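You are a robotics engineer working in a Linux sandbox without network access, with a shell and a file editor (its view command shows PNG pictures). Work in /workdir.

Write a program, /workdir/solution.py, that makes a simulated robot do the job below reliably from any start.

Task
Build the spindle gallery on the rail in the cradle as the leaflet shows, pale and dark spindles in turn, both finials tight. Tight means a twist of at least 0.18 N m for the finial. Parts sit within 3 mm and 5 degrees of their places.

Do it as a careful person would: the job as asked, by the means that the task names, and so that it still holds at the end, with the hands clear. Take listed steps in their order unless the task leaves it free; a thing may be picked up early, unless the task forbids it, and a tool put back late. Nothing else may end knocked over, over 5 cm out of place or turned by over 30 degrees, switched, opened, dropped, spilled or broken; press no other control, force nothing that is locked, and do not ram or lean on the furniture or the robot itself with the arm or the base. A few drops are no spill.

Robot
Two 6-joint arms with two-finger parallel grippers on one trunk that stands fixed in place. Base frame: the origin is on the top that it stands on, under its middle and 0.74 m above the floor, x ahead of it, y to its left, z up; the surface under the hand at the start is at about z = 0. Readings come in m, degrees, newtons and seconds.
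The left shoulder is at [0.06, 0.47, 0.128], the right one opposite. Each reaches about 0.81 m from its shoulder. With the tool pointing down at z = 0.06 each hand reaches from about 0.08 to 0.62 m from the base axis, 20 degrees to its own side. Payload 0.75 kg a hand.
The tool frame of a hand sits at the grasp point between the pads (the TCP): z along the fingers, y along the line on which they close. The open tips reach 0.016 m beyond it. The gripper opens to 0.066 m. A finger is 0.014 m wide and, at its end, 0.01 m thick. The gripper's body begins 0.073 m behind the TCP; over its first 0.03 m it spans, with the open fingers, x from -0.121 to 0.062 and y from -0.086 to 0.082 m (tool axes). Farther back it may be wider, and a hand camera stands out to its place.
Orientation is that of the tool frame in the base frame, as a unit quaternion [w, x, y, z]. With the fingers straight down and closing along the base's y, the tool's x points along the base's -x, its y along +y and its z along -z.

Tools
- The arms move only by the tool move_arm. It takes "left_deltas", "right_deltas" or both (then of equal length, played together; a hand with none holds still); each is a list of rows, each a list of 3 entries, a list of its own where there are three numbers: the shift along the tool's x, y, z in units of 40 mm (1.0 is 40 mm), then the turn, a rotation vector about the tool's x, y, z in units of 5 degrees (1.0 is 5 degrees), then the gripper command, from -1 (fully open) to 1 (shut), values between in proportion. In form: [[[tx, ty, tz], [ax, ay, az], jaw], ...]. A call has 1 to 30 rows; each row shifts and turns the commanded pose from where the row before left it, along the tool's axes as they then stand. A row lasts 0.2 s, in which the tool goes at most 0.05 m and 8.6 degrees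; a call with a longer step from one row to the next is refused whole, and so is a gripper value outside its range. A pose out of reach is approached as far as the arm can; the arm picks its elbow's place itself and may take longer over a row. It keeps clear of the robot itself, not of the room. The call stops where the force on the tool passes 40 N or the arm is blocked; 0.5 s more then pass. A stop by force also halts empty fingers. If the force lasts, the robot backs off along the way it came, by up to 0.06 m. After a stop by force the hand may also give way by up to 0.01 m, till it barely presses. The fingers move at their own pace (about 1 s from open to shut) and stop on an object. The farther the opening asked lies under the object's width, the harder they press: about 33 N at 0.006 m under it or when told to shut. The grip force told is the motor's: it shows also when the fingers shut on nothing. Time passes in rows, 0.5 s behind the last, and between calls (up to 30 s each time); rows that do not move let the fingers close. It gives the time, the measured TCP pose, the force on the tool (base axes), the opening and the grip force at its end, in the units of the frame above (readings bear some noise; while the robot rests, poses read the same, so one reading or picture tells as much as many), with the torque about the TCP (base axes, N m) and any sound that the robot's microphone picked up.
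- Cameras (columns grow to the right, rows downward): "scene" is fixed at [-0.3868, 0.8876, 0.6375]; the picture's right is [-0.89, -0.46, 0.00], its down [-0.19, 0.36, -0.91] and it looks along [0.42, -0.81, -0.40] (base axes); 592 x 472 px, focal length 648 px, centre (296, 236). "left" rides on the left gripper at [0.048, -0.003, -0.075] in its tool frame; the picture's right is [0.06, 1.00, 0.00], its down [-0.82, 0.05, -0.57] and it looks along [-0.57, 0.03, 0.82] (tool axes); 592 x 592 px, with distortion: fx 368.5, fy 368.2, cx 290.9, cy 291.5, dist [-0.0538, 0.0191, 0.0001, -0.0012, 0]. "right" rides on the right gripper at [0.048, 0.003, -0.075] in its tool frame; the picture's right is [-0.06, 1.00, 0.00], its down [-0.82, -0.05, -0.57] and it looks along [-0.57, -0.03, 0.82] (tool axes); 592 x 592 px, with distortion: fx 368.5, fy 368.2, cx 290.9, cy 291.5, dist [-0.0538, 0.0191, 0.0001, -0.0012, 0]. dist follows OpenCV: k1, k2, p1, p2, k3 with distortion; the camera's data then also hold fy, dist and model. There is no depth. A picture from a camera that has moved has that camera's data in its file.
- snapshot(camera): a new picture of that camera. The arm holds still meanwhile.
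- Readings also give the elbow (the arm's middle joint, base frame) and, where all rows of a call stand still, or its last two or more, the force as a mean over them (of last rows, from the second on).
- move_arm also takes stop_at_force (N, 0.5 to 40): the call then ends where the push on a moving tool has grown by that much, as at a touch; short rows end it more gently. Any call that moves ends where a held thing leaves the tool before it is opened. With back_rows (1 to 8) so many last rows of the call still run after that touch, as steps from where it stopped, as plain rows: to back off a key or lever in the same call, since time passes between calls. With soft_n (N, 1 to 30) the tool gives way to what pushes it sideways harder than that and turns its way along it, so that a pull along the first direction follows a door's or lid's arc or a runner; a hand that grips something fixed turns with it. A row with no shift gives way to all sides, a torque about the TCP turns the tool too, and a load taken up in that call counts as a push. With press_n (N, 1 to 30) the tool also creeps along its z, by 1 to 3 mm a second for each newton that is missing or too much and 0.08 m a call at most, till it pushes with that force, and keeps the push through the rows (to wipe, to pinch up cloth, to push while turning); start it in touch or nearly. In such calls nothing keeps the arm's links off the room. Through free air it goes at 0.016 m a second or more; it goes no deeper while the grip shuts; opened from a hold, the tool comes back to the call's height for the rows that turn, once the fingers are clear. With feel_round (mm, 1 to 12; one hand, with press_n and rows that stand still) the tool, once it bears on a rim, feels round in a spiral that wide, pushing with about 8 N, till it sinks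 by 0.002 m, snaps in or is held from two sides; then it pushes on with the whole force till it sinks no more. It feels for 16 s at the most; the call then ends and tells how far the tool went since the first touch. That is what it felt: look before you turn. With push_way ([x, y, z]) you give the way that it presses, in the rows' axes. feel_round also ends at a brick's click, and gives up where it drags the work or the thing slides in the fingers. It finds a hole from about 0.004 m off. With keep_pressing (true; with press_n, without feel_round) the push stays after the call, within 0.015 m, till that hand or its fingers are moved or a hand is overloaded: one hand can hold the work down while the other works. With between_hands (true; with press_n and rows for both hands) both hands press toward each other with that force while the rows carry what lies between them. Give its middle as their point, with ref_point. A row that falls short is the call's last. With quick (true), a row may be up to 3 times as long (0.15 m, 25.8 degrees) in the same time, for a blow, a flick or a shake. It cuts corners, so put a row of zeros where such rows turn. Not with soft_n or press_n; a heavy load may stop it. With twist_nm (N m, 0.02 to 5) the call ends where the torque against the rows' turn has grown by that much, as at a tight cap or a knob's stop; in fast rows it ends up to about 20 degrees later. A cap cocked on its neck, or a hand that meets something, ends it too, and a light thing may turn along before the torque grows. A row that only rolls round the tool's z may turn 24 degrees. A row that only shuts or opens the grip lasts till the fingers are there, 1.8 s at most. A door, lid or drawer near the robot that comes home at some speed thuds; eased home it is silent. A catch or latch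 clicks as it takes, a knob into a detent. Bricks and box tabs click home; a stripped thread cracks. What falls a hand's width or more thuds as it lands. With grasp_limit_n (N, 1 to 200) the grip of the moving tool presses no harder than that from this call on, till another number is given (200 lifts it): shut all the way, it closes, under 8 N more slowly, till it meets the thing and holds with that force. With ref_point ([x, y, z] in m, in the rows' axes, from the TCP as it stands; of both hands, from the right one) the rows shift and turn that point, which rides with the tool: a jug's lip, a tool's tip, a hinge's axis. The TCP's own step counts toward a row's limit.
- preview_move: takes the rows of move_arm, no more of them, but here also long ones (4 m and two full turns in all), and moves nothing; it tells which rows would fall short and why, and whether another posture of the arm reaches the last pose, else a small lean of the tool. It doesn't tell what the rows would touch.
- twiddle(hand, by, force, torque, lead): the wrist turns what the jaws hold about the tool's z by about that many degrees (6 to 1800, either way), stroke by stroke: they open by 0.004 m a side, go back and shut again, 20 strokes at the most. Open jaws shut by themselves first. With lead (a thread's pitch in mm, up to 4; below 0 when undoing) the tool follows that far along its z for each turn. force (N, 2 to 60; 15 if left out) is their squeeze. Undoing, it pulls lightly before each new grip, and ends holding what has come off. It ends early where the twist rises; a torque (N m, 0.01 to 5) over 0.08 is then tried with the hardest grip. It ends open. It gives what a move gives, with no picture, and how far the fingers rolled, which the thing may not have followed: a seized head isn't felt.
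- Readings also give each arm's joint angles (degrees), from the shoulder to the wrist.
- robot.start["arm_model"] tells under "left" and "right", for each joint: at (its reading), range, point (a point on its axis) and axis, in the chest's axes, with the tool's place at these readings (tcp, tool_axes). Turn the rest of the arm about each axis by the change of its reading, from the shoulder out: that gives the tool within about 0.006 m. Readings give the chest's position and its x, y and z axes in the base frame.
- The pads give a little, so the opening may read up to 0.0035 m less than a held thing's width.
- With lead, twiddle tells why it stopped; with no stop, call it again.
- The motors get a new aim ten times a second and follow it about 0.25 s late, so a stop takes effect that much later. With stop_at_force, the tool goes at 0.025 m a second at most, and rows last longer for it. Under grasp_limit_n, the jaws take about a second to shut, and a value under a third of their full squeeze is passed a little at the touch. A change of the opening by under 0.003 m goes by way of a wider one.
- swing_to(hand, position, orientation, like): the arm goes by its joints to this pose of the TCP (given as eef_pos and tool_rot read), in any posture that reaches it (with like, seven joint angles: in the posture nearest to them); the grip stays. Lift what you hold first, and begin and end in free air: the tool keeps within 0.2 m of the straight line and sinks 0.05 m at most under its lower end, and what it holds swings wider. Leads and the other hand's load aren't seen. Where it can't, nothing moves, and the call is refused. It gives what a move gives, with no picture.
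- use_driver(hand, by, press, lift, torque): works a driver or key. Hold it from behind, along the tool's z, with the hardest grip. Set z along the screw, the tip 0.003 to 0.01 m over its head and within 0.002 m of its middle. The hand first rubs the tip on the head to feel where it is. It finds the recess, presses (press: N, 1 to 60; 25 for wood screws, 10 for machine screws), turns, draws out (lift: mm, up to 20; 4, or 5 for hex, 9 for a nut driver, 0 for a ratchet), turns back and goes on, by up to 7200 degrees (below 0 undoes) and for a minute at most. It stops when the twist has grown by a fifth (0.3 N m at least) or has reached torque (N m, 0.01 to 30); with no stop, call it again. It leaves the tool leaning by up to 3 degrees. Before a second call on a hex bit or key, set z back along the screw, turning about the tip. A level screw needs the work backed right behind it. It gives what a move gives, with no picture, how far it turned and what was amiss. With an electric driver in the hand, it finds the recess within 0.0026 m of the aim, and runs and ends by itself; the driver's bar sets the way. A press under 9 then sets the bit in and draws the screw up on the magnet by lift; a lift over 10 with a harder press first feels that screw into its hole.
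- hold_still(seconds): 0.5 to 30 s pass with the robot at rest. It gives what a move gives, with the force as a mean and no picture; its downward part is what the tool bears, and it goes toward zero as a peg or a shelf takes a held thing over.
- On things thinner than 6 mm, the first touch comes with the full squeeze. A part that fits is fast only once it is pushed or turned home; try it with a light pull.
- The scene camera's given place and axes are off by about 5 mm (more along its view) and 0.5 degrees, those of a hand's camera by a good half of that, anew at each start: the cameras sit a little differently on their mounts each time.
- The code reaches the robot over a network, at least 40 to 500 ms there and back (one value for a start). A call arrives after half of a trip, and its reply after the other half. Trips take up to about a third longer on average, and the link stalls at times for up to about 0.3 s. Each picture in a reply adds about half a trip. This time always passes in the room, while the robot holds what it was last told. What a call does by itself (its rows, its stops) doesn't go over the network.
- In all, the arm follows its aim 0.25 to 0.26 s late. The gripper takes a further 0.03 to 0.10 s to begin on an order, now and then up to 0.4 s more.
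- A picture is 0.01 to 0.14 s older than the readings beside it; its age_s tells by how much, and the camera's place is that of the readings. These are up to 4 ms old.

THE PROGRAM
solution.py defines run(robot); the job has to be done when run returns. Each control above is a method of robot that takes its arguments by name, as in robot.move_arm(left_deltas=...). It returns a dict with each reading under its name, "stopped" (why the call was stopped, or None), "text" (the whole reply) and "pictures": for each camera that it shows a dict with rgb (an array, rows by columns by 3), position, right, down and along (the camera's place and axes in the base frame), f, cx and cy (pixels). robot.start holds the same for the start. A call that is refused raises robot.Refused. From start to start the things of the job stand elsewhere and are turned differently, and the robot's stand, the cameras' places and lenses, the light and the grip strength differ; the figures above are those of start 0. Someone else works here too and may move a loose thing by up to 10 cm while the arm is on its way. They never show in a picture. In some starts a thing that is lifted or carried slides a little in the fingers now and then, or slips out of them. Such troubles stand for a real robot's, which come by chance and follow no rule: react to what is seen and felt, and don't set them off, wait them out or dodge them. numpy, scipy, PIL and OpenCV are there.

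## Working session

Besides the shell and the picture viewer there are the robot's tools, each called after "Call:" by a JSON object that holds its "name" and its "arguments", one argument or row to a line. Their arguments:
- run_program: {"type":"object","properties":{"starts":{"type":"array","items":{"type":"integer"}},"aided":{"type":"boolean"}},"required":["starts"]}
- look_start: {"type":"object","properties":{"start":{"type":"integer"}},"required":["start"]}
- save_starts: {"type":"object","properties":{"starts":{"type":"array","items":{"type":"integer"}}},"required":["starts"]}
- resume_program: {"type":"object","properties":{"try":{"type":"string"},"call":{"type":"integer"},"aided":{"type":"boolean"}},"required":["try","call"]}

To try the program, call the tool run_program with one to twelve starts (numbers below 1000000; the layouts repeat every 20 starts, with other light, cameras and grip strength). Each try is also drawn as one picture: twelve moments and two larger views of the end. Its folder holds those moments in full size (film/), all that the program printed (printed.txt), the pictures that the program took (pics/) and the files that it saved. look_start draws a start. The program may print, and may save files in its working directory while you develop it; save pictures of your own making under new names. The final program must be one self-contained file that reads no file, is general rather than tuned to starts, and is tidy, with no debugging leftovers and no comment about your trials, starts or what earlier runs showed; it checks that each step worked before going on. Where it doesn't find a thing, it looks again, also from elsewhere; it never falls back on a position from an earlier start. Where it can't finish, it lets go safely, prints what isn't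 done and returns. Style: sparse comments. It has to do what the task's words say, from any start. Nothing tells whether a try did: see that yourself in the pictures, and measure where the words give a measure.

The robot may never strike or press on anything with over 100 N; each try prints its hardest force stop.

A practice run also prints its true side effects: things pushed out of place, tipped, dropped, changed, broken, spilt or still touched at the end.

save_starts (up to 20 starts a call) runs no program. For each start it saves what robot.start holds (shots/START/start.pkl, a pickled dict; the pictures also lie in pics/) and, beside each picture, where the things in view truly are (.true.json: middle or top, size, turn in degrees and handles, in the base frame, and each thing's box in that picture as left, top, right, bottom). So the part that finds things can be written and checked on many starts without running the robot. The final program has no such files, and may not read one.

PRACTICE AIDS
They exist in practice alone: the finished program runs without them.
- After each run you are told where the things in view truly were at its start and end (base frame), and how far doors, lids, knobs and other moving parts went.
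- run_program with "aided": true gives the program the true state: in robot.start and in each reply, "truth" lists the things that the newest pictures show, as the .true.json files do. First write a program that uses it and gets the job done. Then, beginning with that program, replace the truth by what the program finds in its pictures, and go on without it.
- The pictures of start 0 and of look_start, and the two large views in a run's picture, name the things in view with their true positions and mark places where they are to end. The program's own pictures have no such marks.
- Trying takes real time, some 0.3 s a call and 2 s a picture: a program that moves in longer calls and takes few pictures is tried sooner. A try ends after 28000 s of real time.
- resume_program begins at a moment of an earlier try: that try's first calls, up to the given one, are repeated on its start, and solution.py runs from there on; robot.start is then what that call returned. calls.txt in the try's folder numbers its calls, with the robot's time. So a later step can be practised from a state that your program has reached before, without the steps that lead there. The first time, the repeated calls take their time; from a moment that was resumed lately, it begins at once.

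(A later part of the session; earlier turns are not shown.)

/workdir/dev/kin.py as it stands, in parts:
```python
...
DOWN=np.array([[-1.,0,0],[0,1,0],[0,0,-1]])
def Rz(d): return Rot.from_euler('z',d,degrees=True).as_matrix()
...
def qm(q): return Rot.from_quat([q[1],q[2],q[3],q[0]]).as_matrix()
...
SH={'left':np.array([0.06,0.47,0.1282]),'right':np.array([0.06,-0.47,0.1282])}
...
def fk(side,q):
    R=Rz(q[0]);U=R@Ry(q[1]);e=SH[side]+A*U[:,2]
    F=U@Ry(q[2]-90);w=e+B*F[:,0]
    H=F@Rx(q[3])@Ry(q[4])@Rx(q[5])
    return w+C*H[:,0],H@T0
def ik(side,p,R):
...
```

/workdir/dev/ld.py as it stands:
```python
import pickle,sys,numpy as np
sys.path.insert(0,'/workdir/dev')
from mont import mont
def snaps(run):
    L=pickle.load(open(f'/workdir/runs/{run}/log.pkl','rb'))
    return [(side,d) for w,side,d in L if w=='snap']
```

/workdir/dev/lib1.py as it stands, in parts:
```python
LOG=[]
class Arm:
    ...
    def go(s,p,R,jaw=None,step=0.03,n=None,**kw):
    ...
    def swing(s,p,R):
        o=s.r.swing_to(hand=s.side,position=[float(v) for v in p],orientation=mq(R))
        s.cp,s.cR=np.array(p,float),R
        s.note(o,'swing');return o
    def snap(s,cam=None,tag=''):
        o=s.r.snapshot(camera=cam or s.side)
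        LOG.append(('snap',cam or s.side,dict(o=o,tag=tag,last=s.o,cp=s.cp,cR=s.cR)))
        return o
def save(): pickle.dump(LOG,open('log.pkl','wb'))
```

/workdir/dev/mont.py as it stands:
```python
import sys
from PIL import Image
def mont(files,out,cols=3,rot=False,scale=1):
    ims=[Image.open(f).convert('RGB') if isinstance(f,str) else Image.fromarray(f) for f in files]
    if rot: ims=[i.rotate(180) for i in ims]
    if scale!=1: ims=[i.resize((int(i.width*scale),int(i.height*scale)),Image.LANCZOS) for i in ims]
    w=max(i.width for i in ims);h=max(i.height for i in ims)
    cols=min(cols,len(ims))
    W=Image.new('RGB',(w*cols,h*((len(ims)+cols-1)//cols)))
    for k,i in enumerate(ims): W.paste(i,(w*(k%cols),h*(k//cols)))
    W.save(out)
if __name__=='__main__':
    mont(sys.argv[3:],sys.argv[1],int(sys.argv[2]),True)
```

View /workdir/pics/m.png

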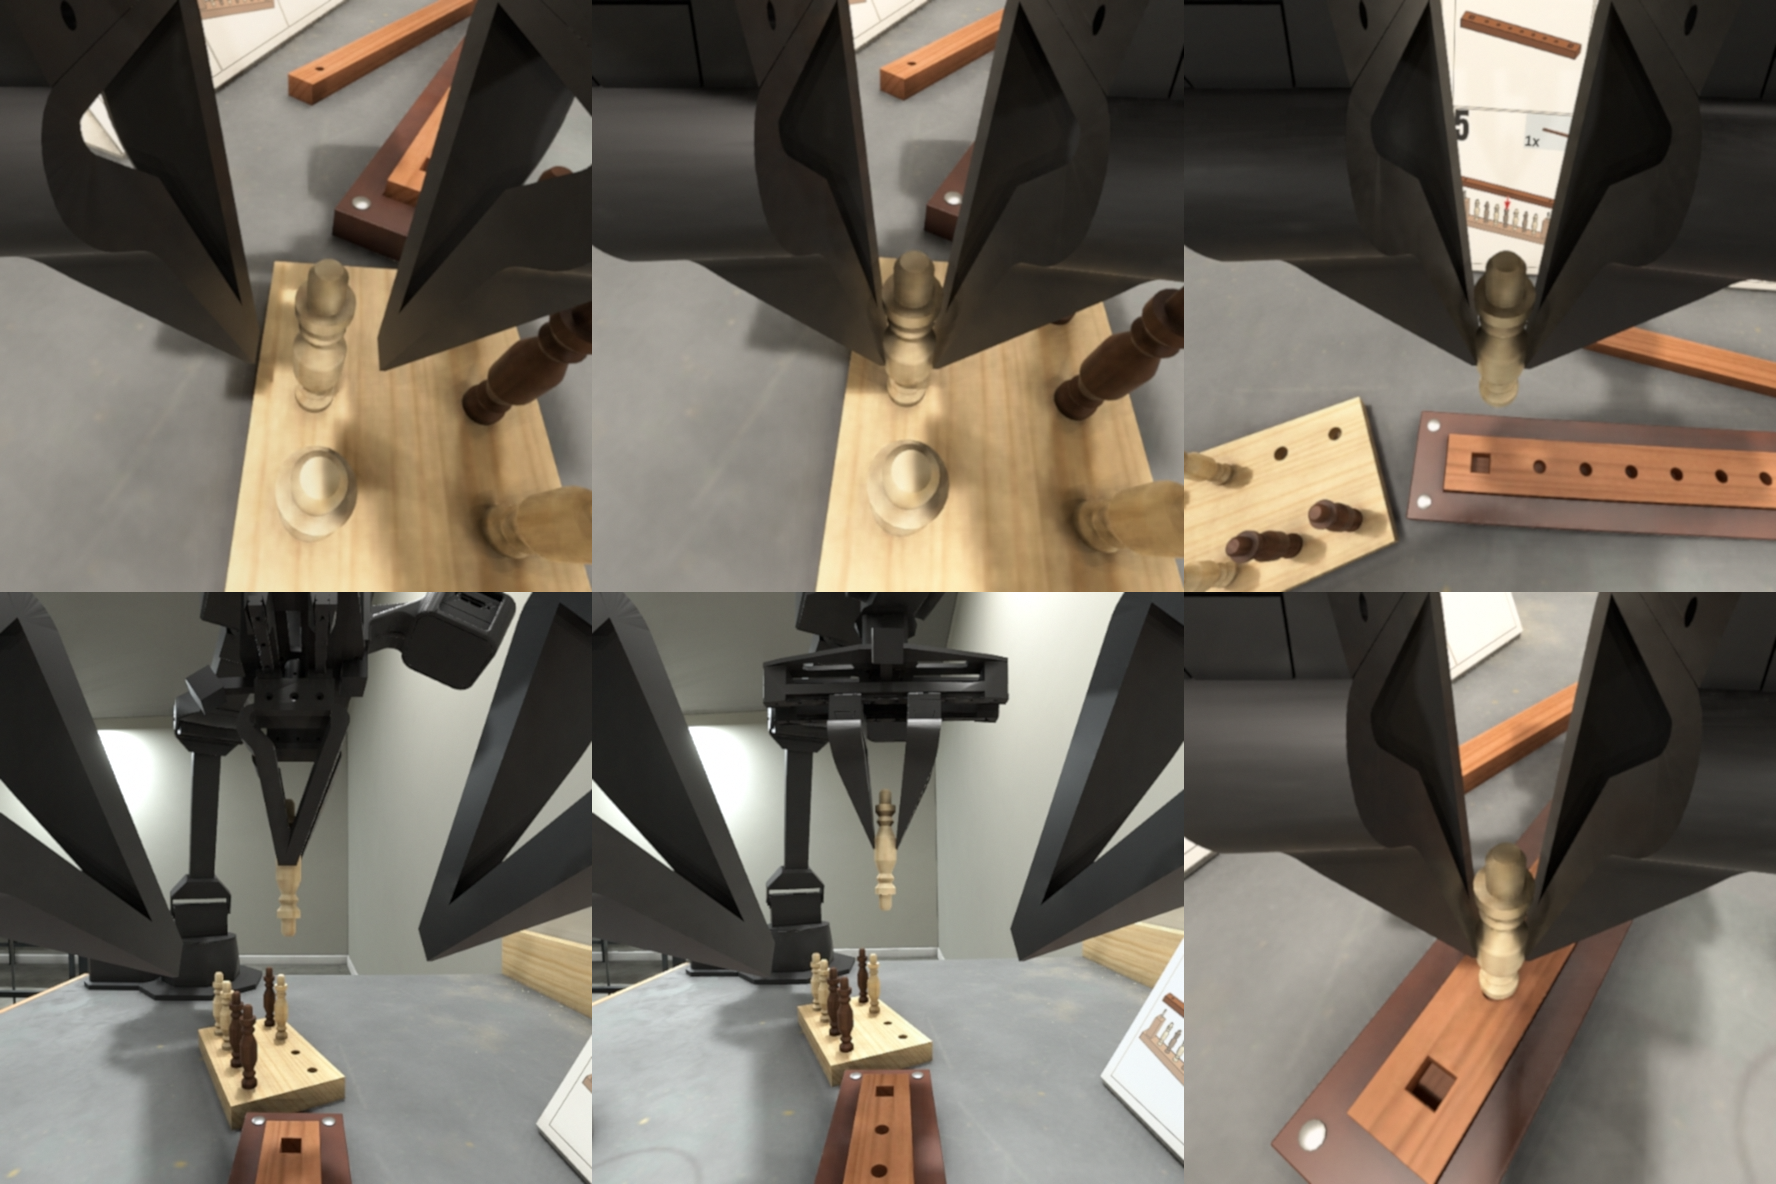

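View /workdir/pics/m2.png

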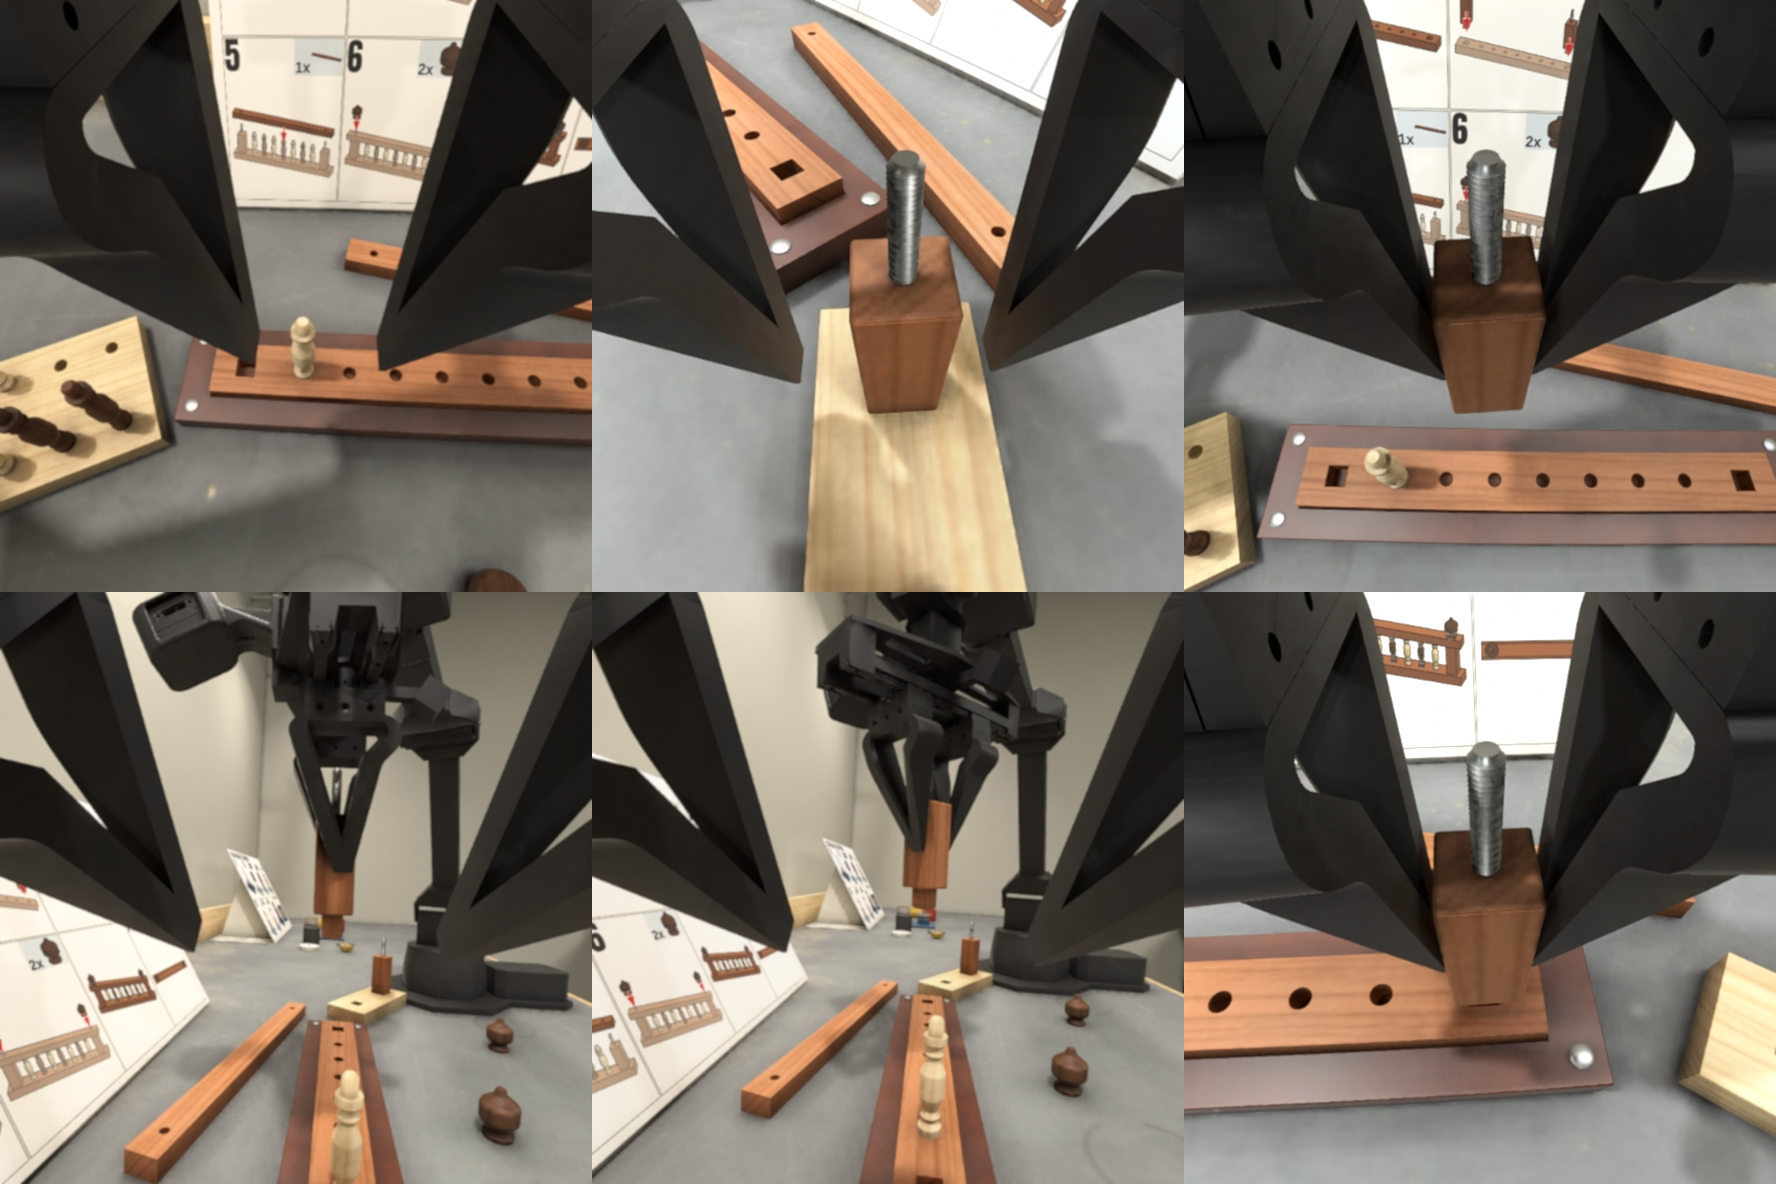

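```bash
cd /workdir; python3 -c "
exec(open('dev/ld.py').read())
import cv2
S=snaps('005_start0')
ims=[d['o']['pictures'][s]['rgb'][::-1,::-1] for s,d in S]
def c(i,x,y,w=60,h=150,k=6): return cv2.resize(np.ascontiguousarray(ims[i][y:y+h,x:x+w]),None,fx=k,fy=k,interpolation=cv2.INTER_CUBIC)
mont([c(12,263,185),c(11,258,205),c(23,305,205),c(24,312,415),c(23,470,415)],'pics/m.png',5)
"
```

```text
(no output)
```

View /workdir/pics/m.png

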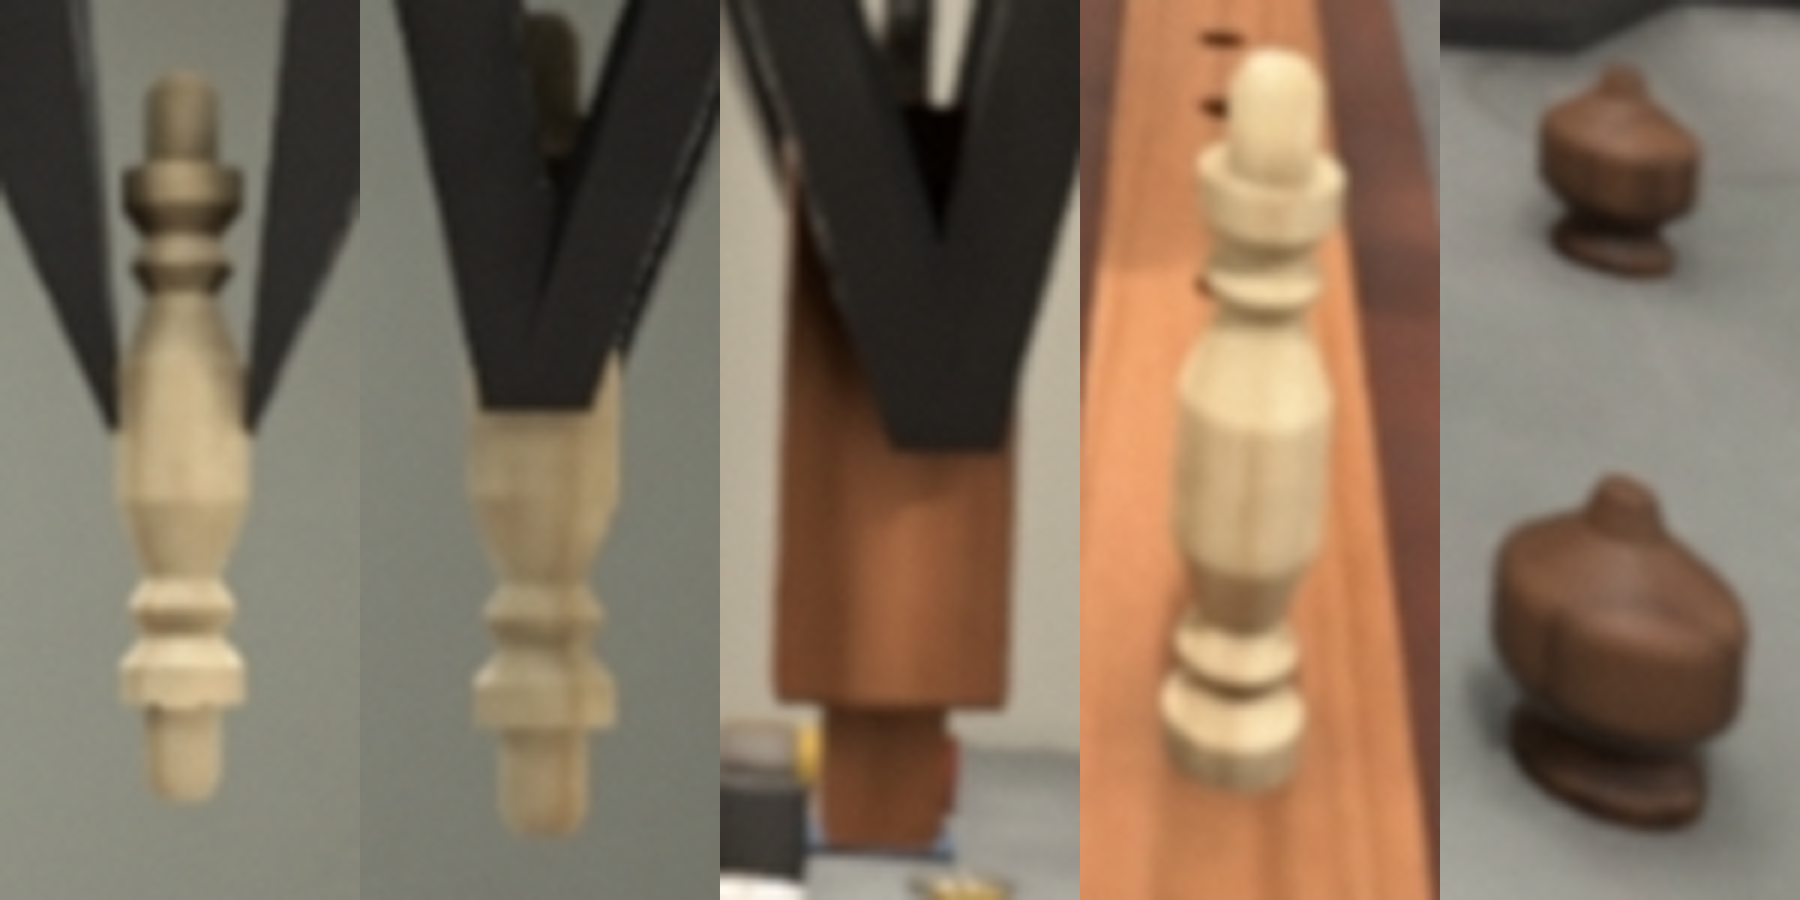

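```bash
cd /workdir; cat > dev/e4.py <<'E'
def run(robot):
    L,R=Arm(robot,'left'),Arm(robot,'right')
    L.go([0.25,0.3,0.25],DOWN)
    R.go([0.2,-0.1,0.2],DOWN)
    R.swing([0.2,-0.02,0.16],Rz(60)@DOWN)
    q=ik('right',R.cp,R.cR)
    def step(d,n=1):
        q[:]+=d;R.go(*fk('right',q),n=n)
    step(np.ones(6)*2,3)
    for i in range(16): step(np.ones(6)*0.06)
    step(-np.array([1.,3,2,1,1,1]),3)
    for i in range(16): step(-np.ones(6)*0.06)
    for n in (1,3,8):
        for sg in (1,-1):
            step(sg*np.array([1.,3,2,1,1,1]),n)
            for i in range(4): step(sg*np.ones(6)*0.4,n)
    robot.hold_still(seconds=3);R.go(R.cp,R.cR)
    save()
E
cat dev/kin.py dev/lib1.py dev/e4.py > solution.py; grep -n "" runs/005_start0/calls.txt | sed -n '40,50p;82,88p'
```

```text
40:40 59.2 s move_arm
41:41 60.4 s move_arm
42:42 60.7 s snapshot
43:43 62.1 s move_arm
44:44 63.1 s move_arm
45:45 64.1 s move_arm
46:46 64.4 s snapshot
47:47 83.4 s move_arm
48:48 83.8 s snapshot
49:49 87.5 s move_arm
50:50 89.4 s swing_to
82:82 132.9 s move_arm
83:83 133.9 s move_arm
84:84 134.9 s move_arm
85:85 135.2 s snapshot
86:86 154.0 s move_arm
87:87 154.4 s snapshot
88:88 158.3 s move_arm
```

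Call:
{"name": "run_program", "arguments": {
  "starts": [1,2,3]
}}

```text
start 1: the program ran to its end; ended at 93 s after 69 calls; force stops 0; side effects: none; picture: runs/006_start1/film.png
truly, at the start (base frame, m): top rail middle [0.319, -0.037, 0.008], turned -91.0 degrees; pale spindle middle [0.203, 0.267, 0.047], turned -57.0 degrees; dark spindle middle [0.242, 0.207, 0.047], turned -57.0 degrees; pale spindle middle [0.222, 0.237, 0.047], turned -57.0 degrees; dark spindle middle [0.261, 0.177, 0.047], turned -57.0 degrees; pale spindle middle [0.289, 0.237, 0.047], turned -57.0 degrees; dark spindle middle [0.25, 0.298, 0.047], turned -57.0 degrees; pale spindle middle [0.269, 0.268, 0.047], turned -57.0 degrees; corner post middle [0.266, -0.328, 0.054], turned -94.0 degrees; corner post middle [0.261, -0.398, 0.054], turned -94.0 degrees; finial middle [0.351, -0.261, 0.018], turned -21.0 degrees; finial middle [0.38, -0.339, 0.018], turned 8.0 degrees; leaflet middle [0.492, -0.085, 0.133], turned -92.0 degrees; bottom rail middle [0.24, -0.088, 0.018], turned -90.0 degrees; spindle rack middle [0.255, 0.237, 0.01], turned -57.0 degrees; post rack middle [0.263, -0.363, 0.01], turned -94.0 degrees
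truly, at the end (base frame, m): top rail middle [0.319, -0.037, 0.008], turned -91.0 degrees; pale spindle middle [0.203, 0.267, 0.047], turned -57.0 degrees; dark spindle middle [0.242, 0.207, 0.047], turned -57.0 degrees; pale spindle middle [0.222, 0.237, 0.047], turned -57.0 degrees; dark spindle middle [0.261, 0.177, 0.047], turned -57.0 degrees; pale spindle middle [0.289, 0.237, 0.047], turned -57.0 degrees; dark spindle middle [0.25, 0.298, 0.047], turned -57.0 degrees; pale spindle middle [0.269, 0.268, 0.047], turned -57.0 degrees; corner post middle [0.266, -0.328, 0.054], turned -94.0 degrees; corner post middle [0.261, -0.398, 0.054], turned -94.0 degrees; finial middle [0.351, -0.261, 0.018], turned -21.0 degrees; finial middle [0.38, -0.339, 0.018], turned 8.0 degrees; bottom rail middle [0.24, -0.088, 0.018], turned -90.0 degrees; spindle rack middle [0.255, 0.237, 0.01], turned -57.0 degrees; leaflet middle [0.492, -0.085, 0.133], turned -92.0 degrees; post rack middle [0.263, -0.363, 0.01], turned -94.0 degrees

start 2: the program ran to its end; ended at 78 s after 69 calls; force stops 0; side effects: none; picture: runs/006_start2/film.png
truly, at the start (base frame, m): top rail middle [0.458, -0.119, 0.008], turned -85.0 degrees; pale spindle middle [0.266, 0.274, 0.047], turned -122.0 degrees; dark spindle middle [0.228, 0.213, 0.047], turned -122.0 degrees; pale spindle middle [0.247, 0.244, 0.047], turned -122.0 degrees; dark spindle middle [0.209, 0.183, 0.047], turned -122.0 degrees; pale spindle middle [0.275, 0.183, 0.047], turned -122.0 degrees; dark spindle middle [0.314, 0.244, 0.047], turned -122.0 degrees; pale spindle middle [0.295, 0.214, 0.047], turned -122.0 degrees; corner post middle [0.406, -0.37, 0.054], turned -117.0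 degrees; corner post middle [0.374, -0.432, 0.054], turned -117.0 degrees; finial middle [0.221, -0.45, 0.018], turned 32.0 degrees; finial middle [0.168, -0.274, 0.018], turned 161.0 degrees; spindle rack middle [0.261, 0.214, 0.01], turned -122.0 degrees; bottom rail middle [0.34, -0.088, 0.018], turned -90.0 degrees; leaflet middle [0.603, -0.117, 0.133], turned -91.0 degrees; post rack middle [0.39, -0.401, 0.01], turned -117.0 degrees
truly, at the end (base frame, m): top rail middle [0.458, -0.119, 0.008], turned -85.0 degrees; pale spindle middle [0.266, 0.274, 0.047], turned -122.0 degrees; dark spindle middle [0.228, 0.213, 0.047], turned -122.0 degrees; pale spindle middle [0.247, 0.244, 0.047], turned -122.0 degrees; dark spindle middle [0.209, 0.183, 0.047], turned -122.0 degrees; pale spindle middle [0.275, 0.183, 0.047], turned -122.0 degrees; dark spindle middle [0.314, 0.244, 0.047], turned -122.0 degrees; pale spindle middle [0.295, 0.214, 0.047], turned -122.0 degrees; corner post middle [0.406, -0.37, 0.054], turned -117.0 degrees; corner post middle [0.374, -0.432, 0.054], turned -117.0 degrees; finial middle [0.221, -0.45, 0.018], turned 32.0 degrees; finial middle [0.168, -0.274, 0.018], turned 161.0 degrees; bottom rail middle [0.34, -0.088, 0.018], turned -90.0 degrees; spindle rack middle [0.261, 0.214, 0.01], turned -122.0 degrees; leaflet middle [0.603, -0.117, 0.133], turned -91.0 degrees

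start 3: the program ran to its end; ended at 83 s after 69 calls; force stops 0; side effects: none; picture: runs/006_start3/film.png
truly, at the start (base frame, m): top rail middle [0.365, -0.194, 0.008], turned -92.0 degrees; pale spindle middle [0.314, 0.264, 0.047], turned -91.0 degrees; dark spindle middle [0.312, 0.192, 0.047], turned -91.0 degrees; pale spindle middle [0.313, 0.228, 0.047], turned -91.0 degrees; dark spindle middle [0.312, 0.156, 0.047], turned -91.0 degrees; pale spindle middle [0.368, 0.19, 0.047], turned -91.0 degrees; dark spindle middle [0.37, 0.262, 0.047], turned -91.0 degrees; pale spindle middle [0.369, 0.226, 0.047], turned -91.0 degrees; corner post middle [0.288, -0.353, 0.054], turned -116.0 degrees; corner post middle [0.257, -0.416, 0.054], turned -116.0 degrees; finial middle [0.153, -0.108, 0.018], turned -19.0 degrees; finial middle [0.5, -0.363, 0.018], turned 175.0 degrees; leaflet middle [0.523, 0.041, 0.133], turned -86.0 degrees; spindle rack middle [0.341, 0.209, 0.01], turned -91.0 degrees; bottom rail middle [0.29, -0.088, 0.018], turned -90.0 degrees; post rack middle [0.272, -0.384, 0.01], turned -116.0 degrees
truly, at the end (base frame, m): top rail middle [0.365, -0.194, 0.008], turned -92.0 degrees; pale spindle middle [0.314, 0.264, 0.047], turned -91.0 degrees; dark spindle middle [0.312, 0.192, 0.047], turned -91.0 degrees; pale spindle middle [0.313, 0.228, 0.047], turned -91.0 degrees; dark spindle middle [0.312, 0.156, 0.047], turned -91.0 degrees; pale spindle middle [0.368, 0.19, 0.047], turned -91.0 degrees; dark spindle middle [0.37, 0.262, 0.047], turned -91.0 degrees; pale spindle middle [0.369, 0.226, 0.047], turned -91.0 degrees; corner post middle [0.288, -0.353, 0.054], turned -116.0 degrees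; corner post middle [0.257, -0.416, 0.054], turned -116.0 degrees; finial middle [0.153, -0.108, 0.018], turned -19.0 degrees; finial middle [0.5, -0.363, 0.018], turned 175.0 degrees; bottom rail middle [0.29, -0.088, 0.018], turned -90.0 degrees; spindle rack middle [0.341, 0.209, 0.01], turned -91.0 degrees; leaflet middle [0.523, 0.041, 0.133], turned -86.0 degrees; post rack middle [0.272, -0.384, 0.01], turned -116.0 degrees
```

```bash
cd /workdir; ls runs; cat > dev/t.py <<'E'
for f in ('kin','ld'): exec(open(f'dev/{f}.py').read())
import glob
from PIL import Image,ImageDraw
W=Image.new('RGB',(1500,900),'white');D=ImageDraw.Draw(W)
for run,col in zip(sorted(glob.glob('runs/00[678]*')),('red','blue','green')):
    L=[d for w,s,d in pickle.load(open(run+'/log.pkl','rb')) if s=='right'][1:]
    Q=np.array([ik('right',np.array(d['o']['right_eef_pos']),qm(d['o']['right_tool_rot'])) for d in L]);Qc=np.array([ik('right',d['cp'],d['cR']) for d in L])
    for j in range(6):
        x0,y0=(j%2)*750+20,(j//2)*300+150;k=50 if j in(1,2) else 150
        D.line([x0,y0,x0+720,y0],'gray');D.text((x0,y0-140),f'j{j}  grid 0.5deg','black')
        for g in (-.5,.5): D.line([x0,y0-g*k,x0+720,y0-g*k],'lightgray')
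        P=[(x0+i*10.5,y0-k*v) for i,v in enumerate((Qc-Q)[:,j])];D.line(P,col)
        for p in P:D.ellipse([p[0]-2,p[1]-2,p[0]+2,p[1]+2],col)
W.save('pics/m.png')
E
python3 dev/t.py
```

```text
002_start1
003_start0
004_start0
005_start0
006_start1
006_start2
006_start3
```

View /workdir/pics/m.png

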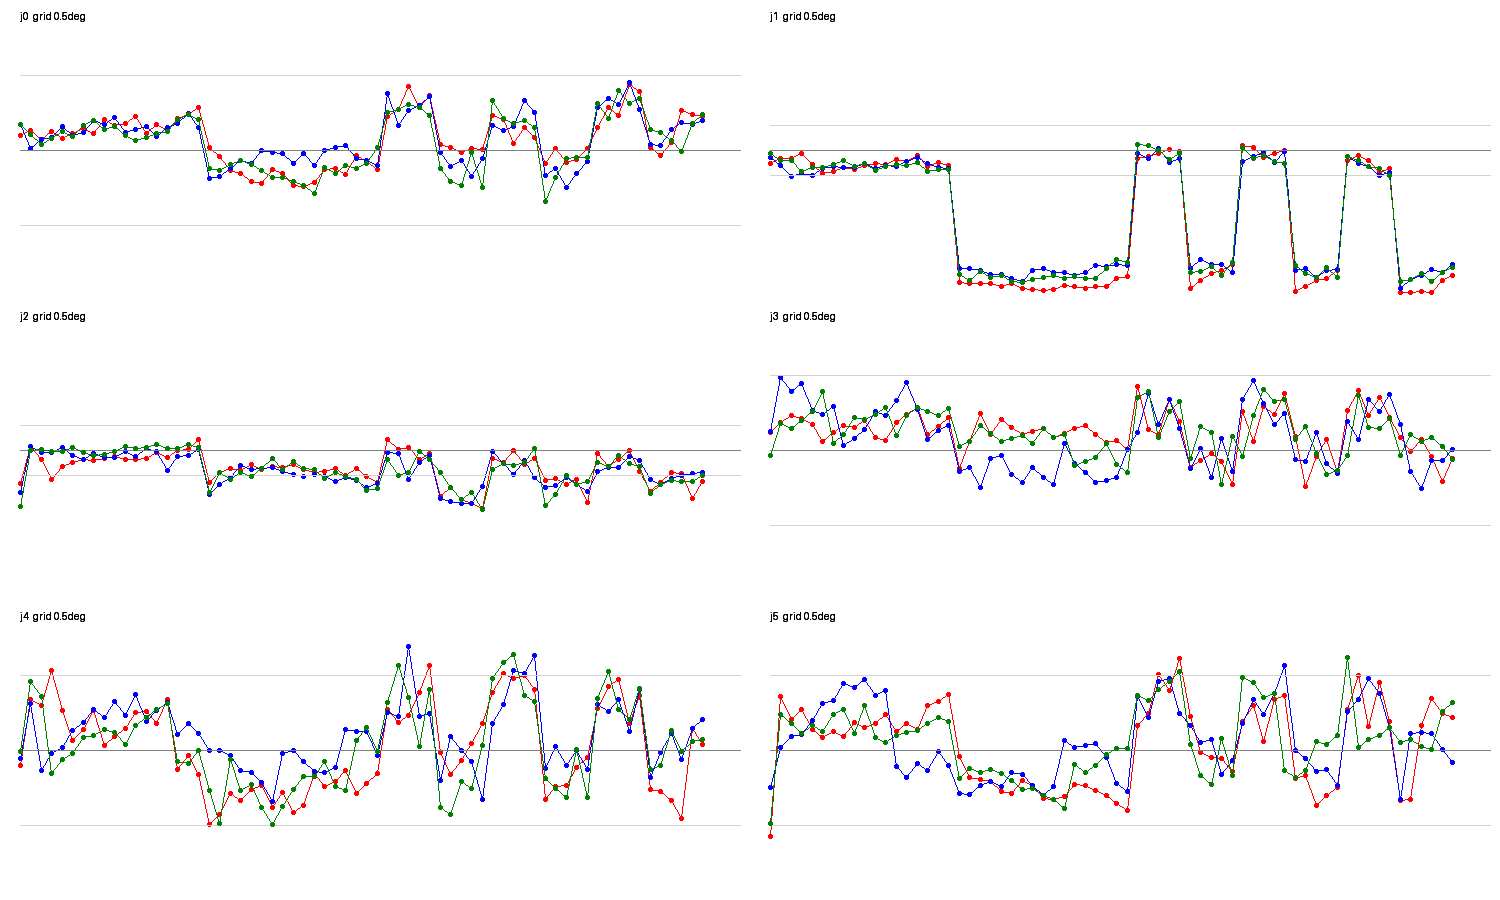

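```bash
cd /workdir; df -h . | tail -1; cat > dev/e5.py <<'E'
def run(robot):
    L,R=Arm(robot,'left'),Arm(robot,'right')
    for a,s in ((L,1),(R,-1)):
        a.go([0.25,s*0.25,0.30],DOWN,step=0.045)
        a.swing([0.25,s*0.25,0.30],DOWN)
    for a,s in ((L,1),(R,-1)):
        for p,yaw in (((0.17,0.14,0.30),0),((0.28,0.16,0.30),0),((0.27,0.34,0.30),0),((0.08,0.25,0.30),0),((0.14,0.26,0.30),-90),((0.18,0.0,0.2),0),((0.25,0.3,0.2),0)):
            a.go([p[0],s*p[1],p[2]],Rz(s*yaw)@DOWN,step=0.045);a.snap(tag='survey')
    if int(abs(robot.start['left_eef_pos'][1])*1e4)%2:
      for a,s in ((L,1),(R,-1)):
        for r,z in ((0.16,0.15),(0.3,0.15),(0.42,0.15),(0.54,0.15),(0.42,0.26)):
            p=SH[a.side]*[1,1,0]+[r*0.34,-s*r*0.94,z];q=ik(a.side,p,Rz(-s*60)@DOWN)
            a.go(*fk(a.side,q),step=0.045)
            for d in (1,0.4,-1,-0.4):
                q=q+d*np.array([1.5,3.6,2.5,1.5,1.5,1.5]);a.go(*fk(a.side,q),n=2);LOG[-1]=('lag%+d'%np.sign(d),)+LOG[-1][1:]
        a.go([0.25,s*0.3,0.25],DOWN,step=0.045)
    for w,s,d in LOG:
        if w=='snap': d['o']['pictures'][s]['rgb']=None
    save()
E
cat dev/kin.py dev/lib1.py dev/e5.py > solution.py
```

```text
/dev/vda        252G  1.6G   80G   2% /
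```

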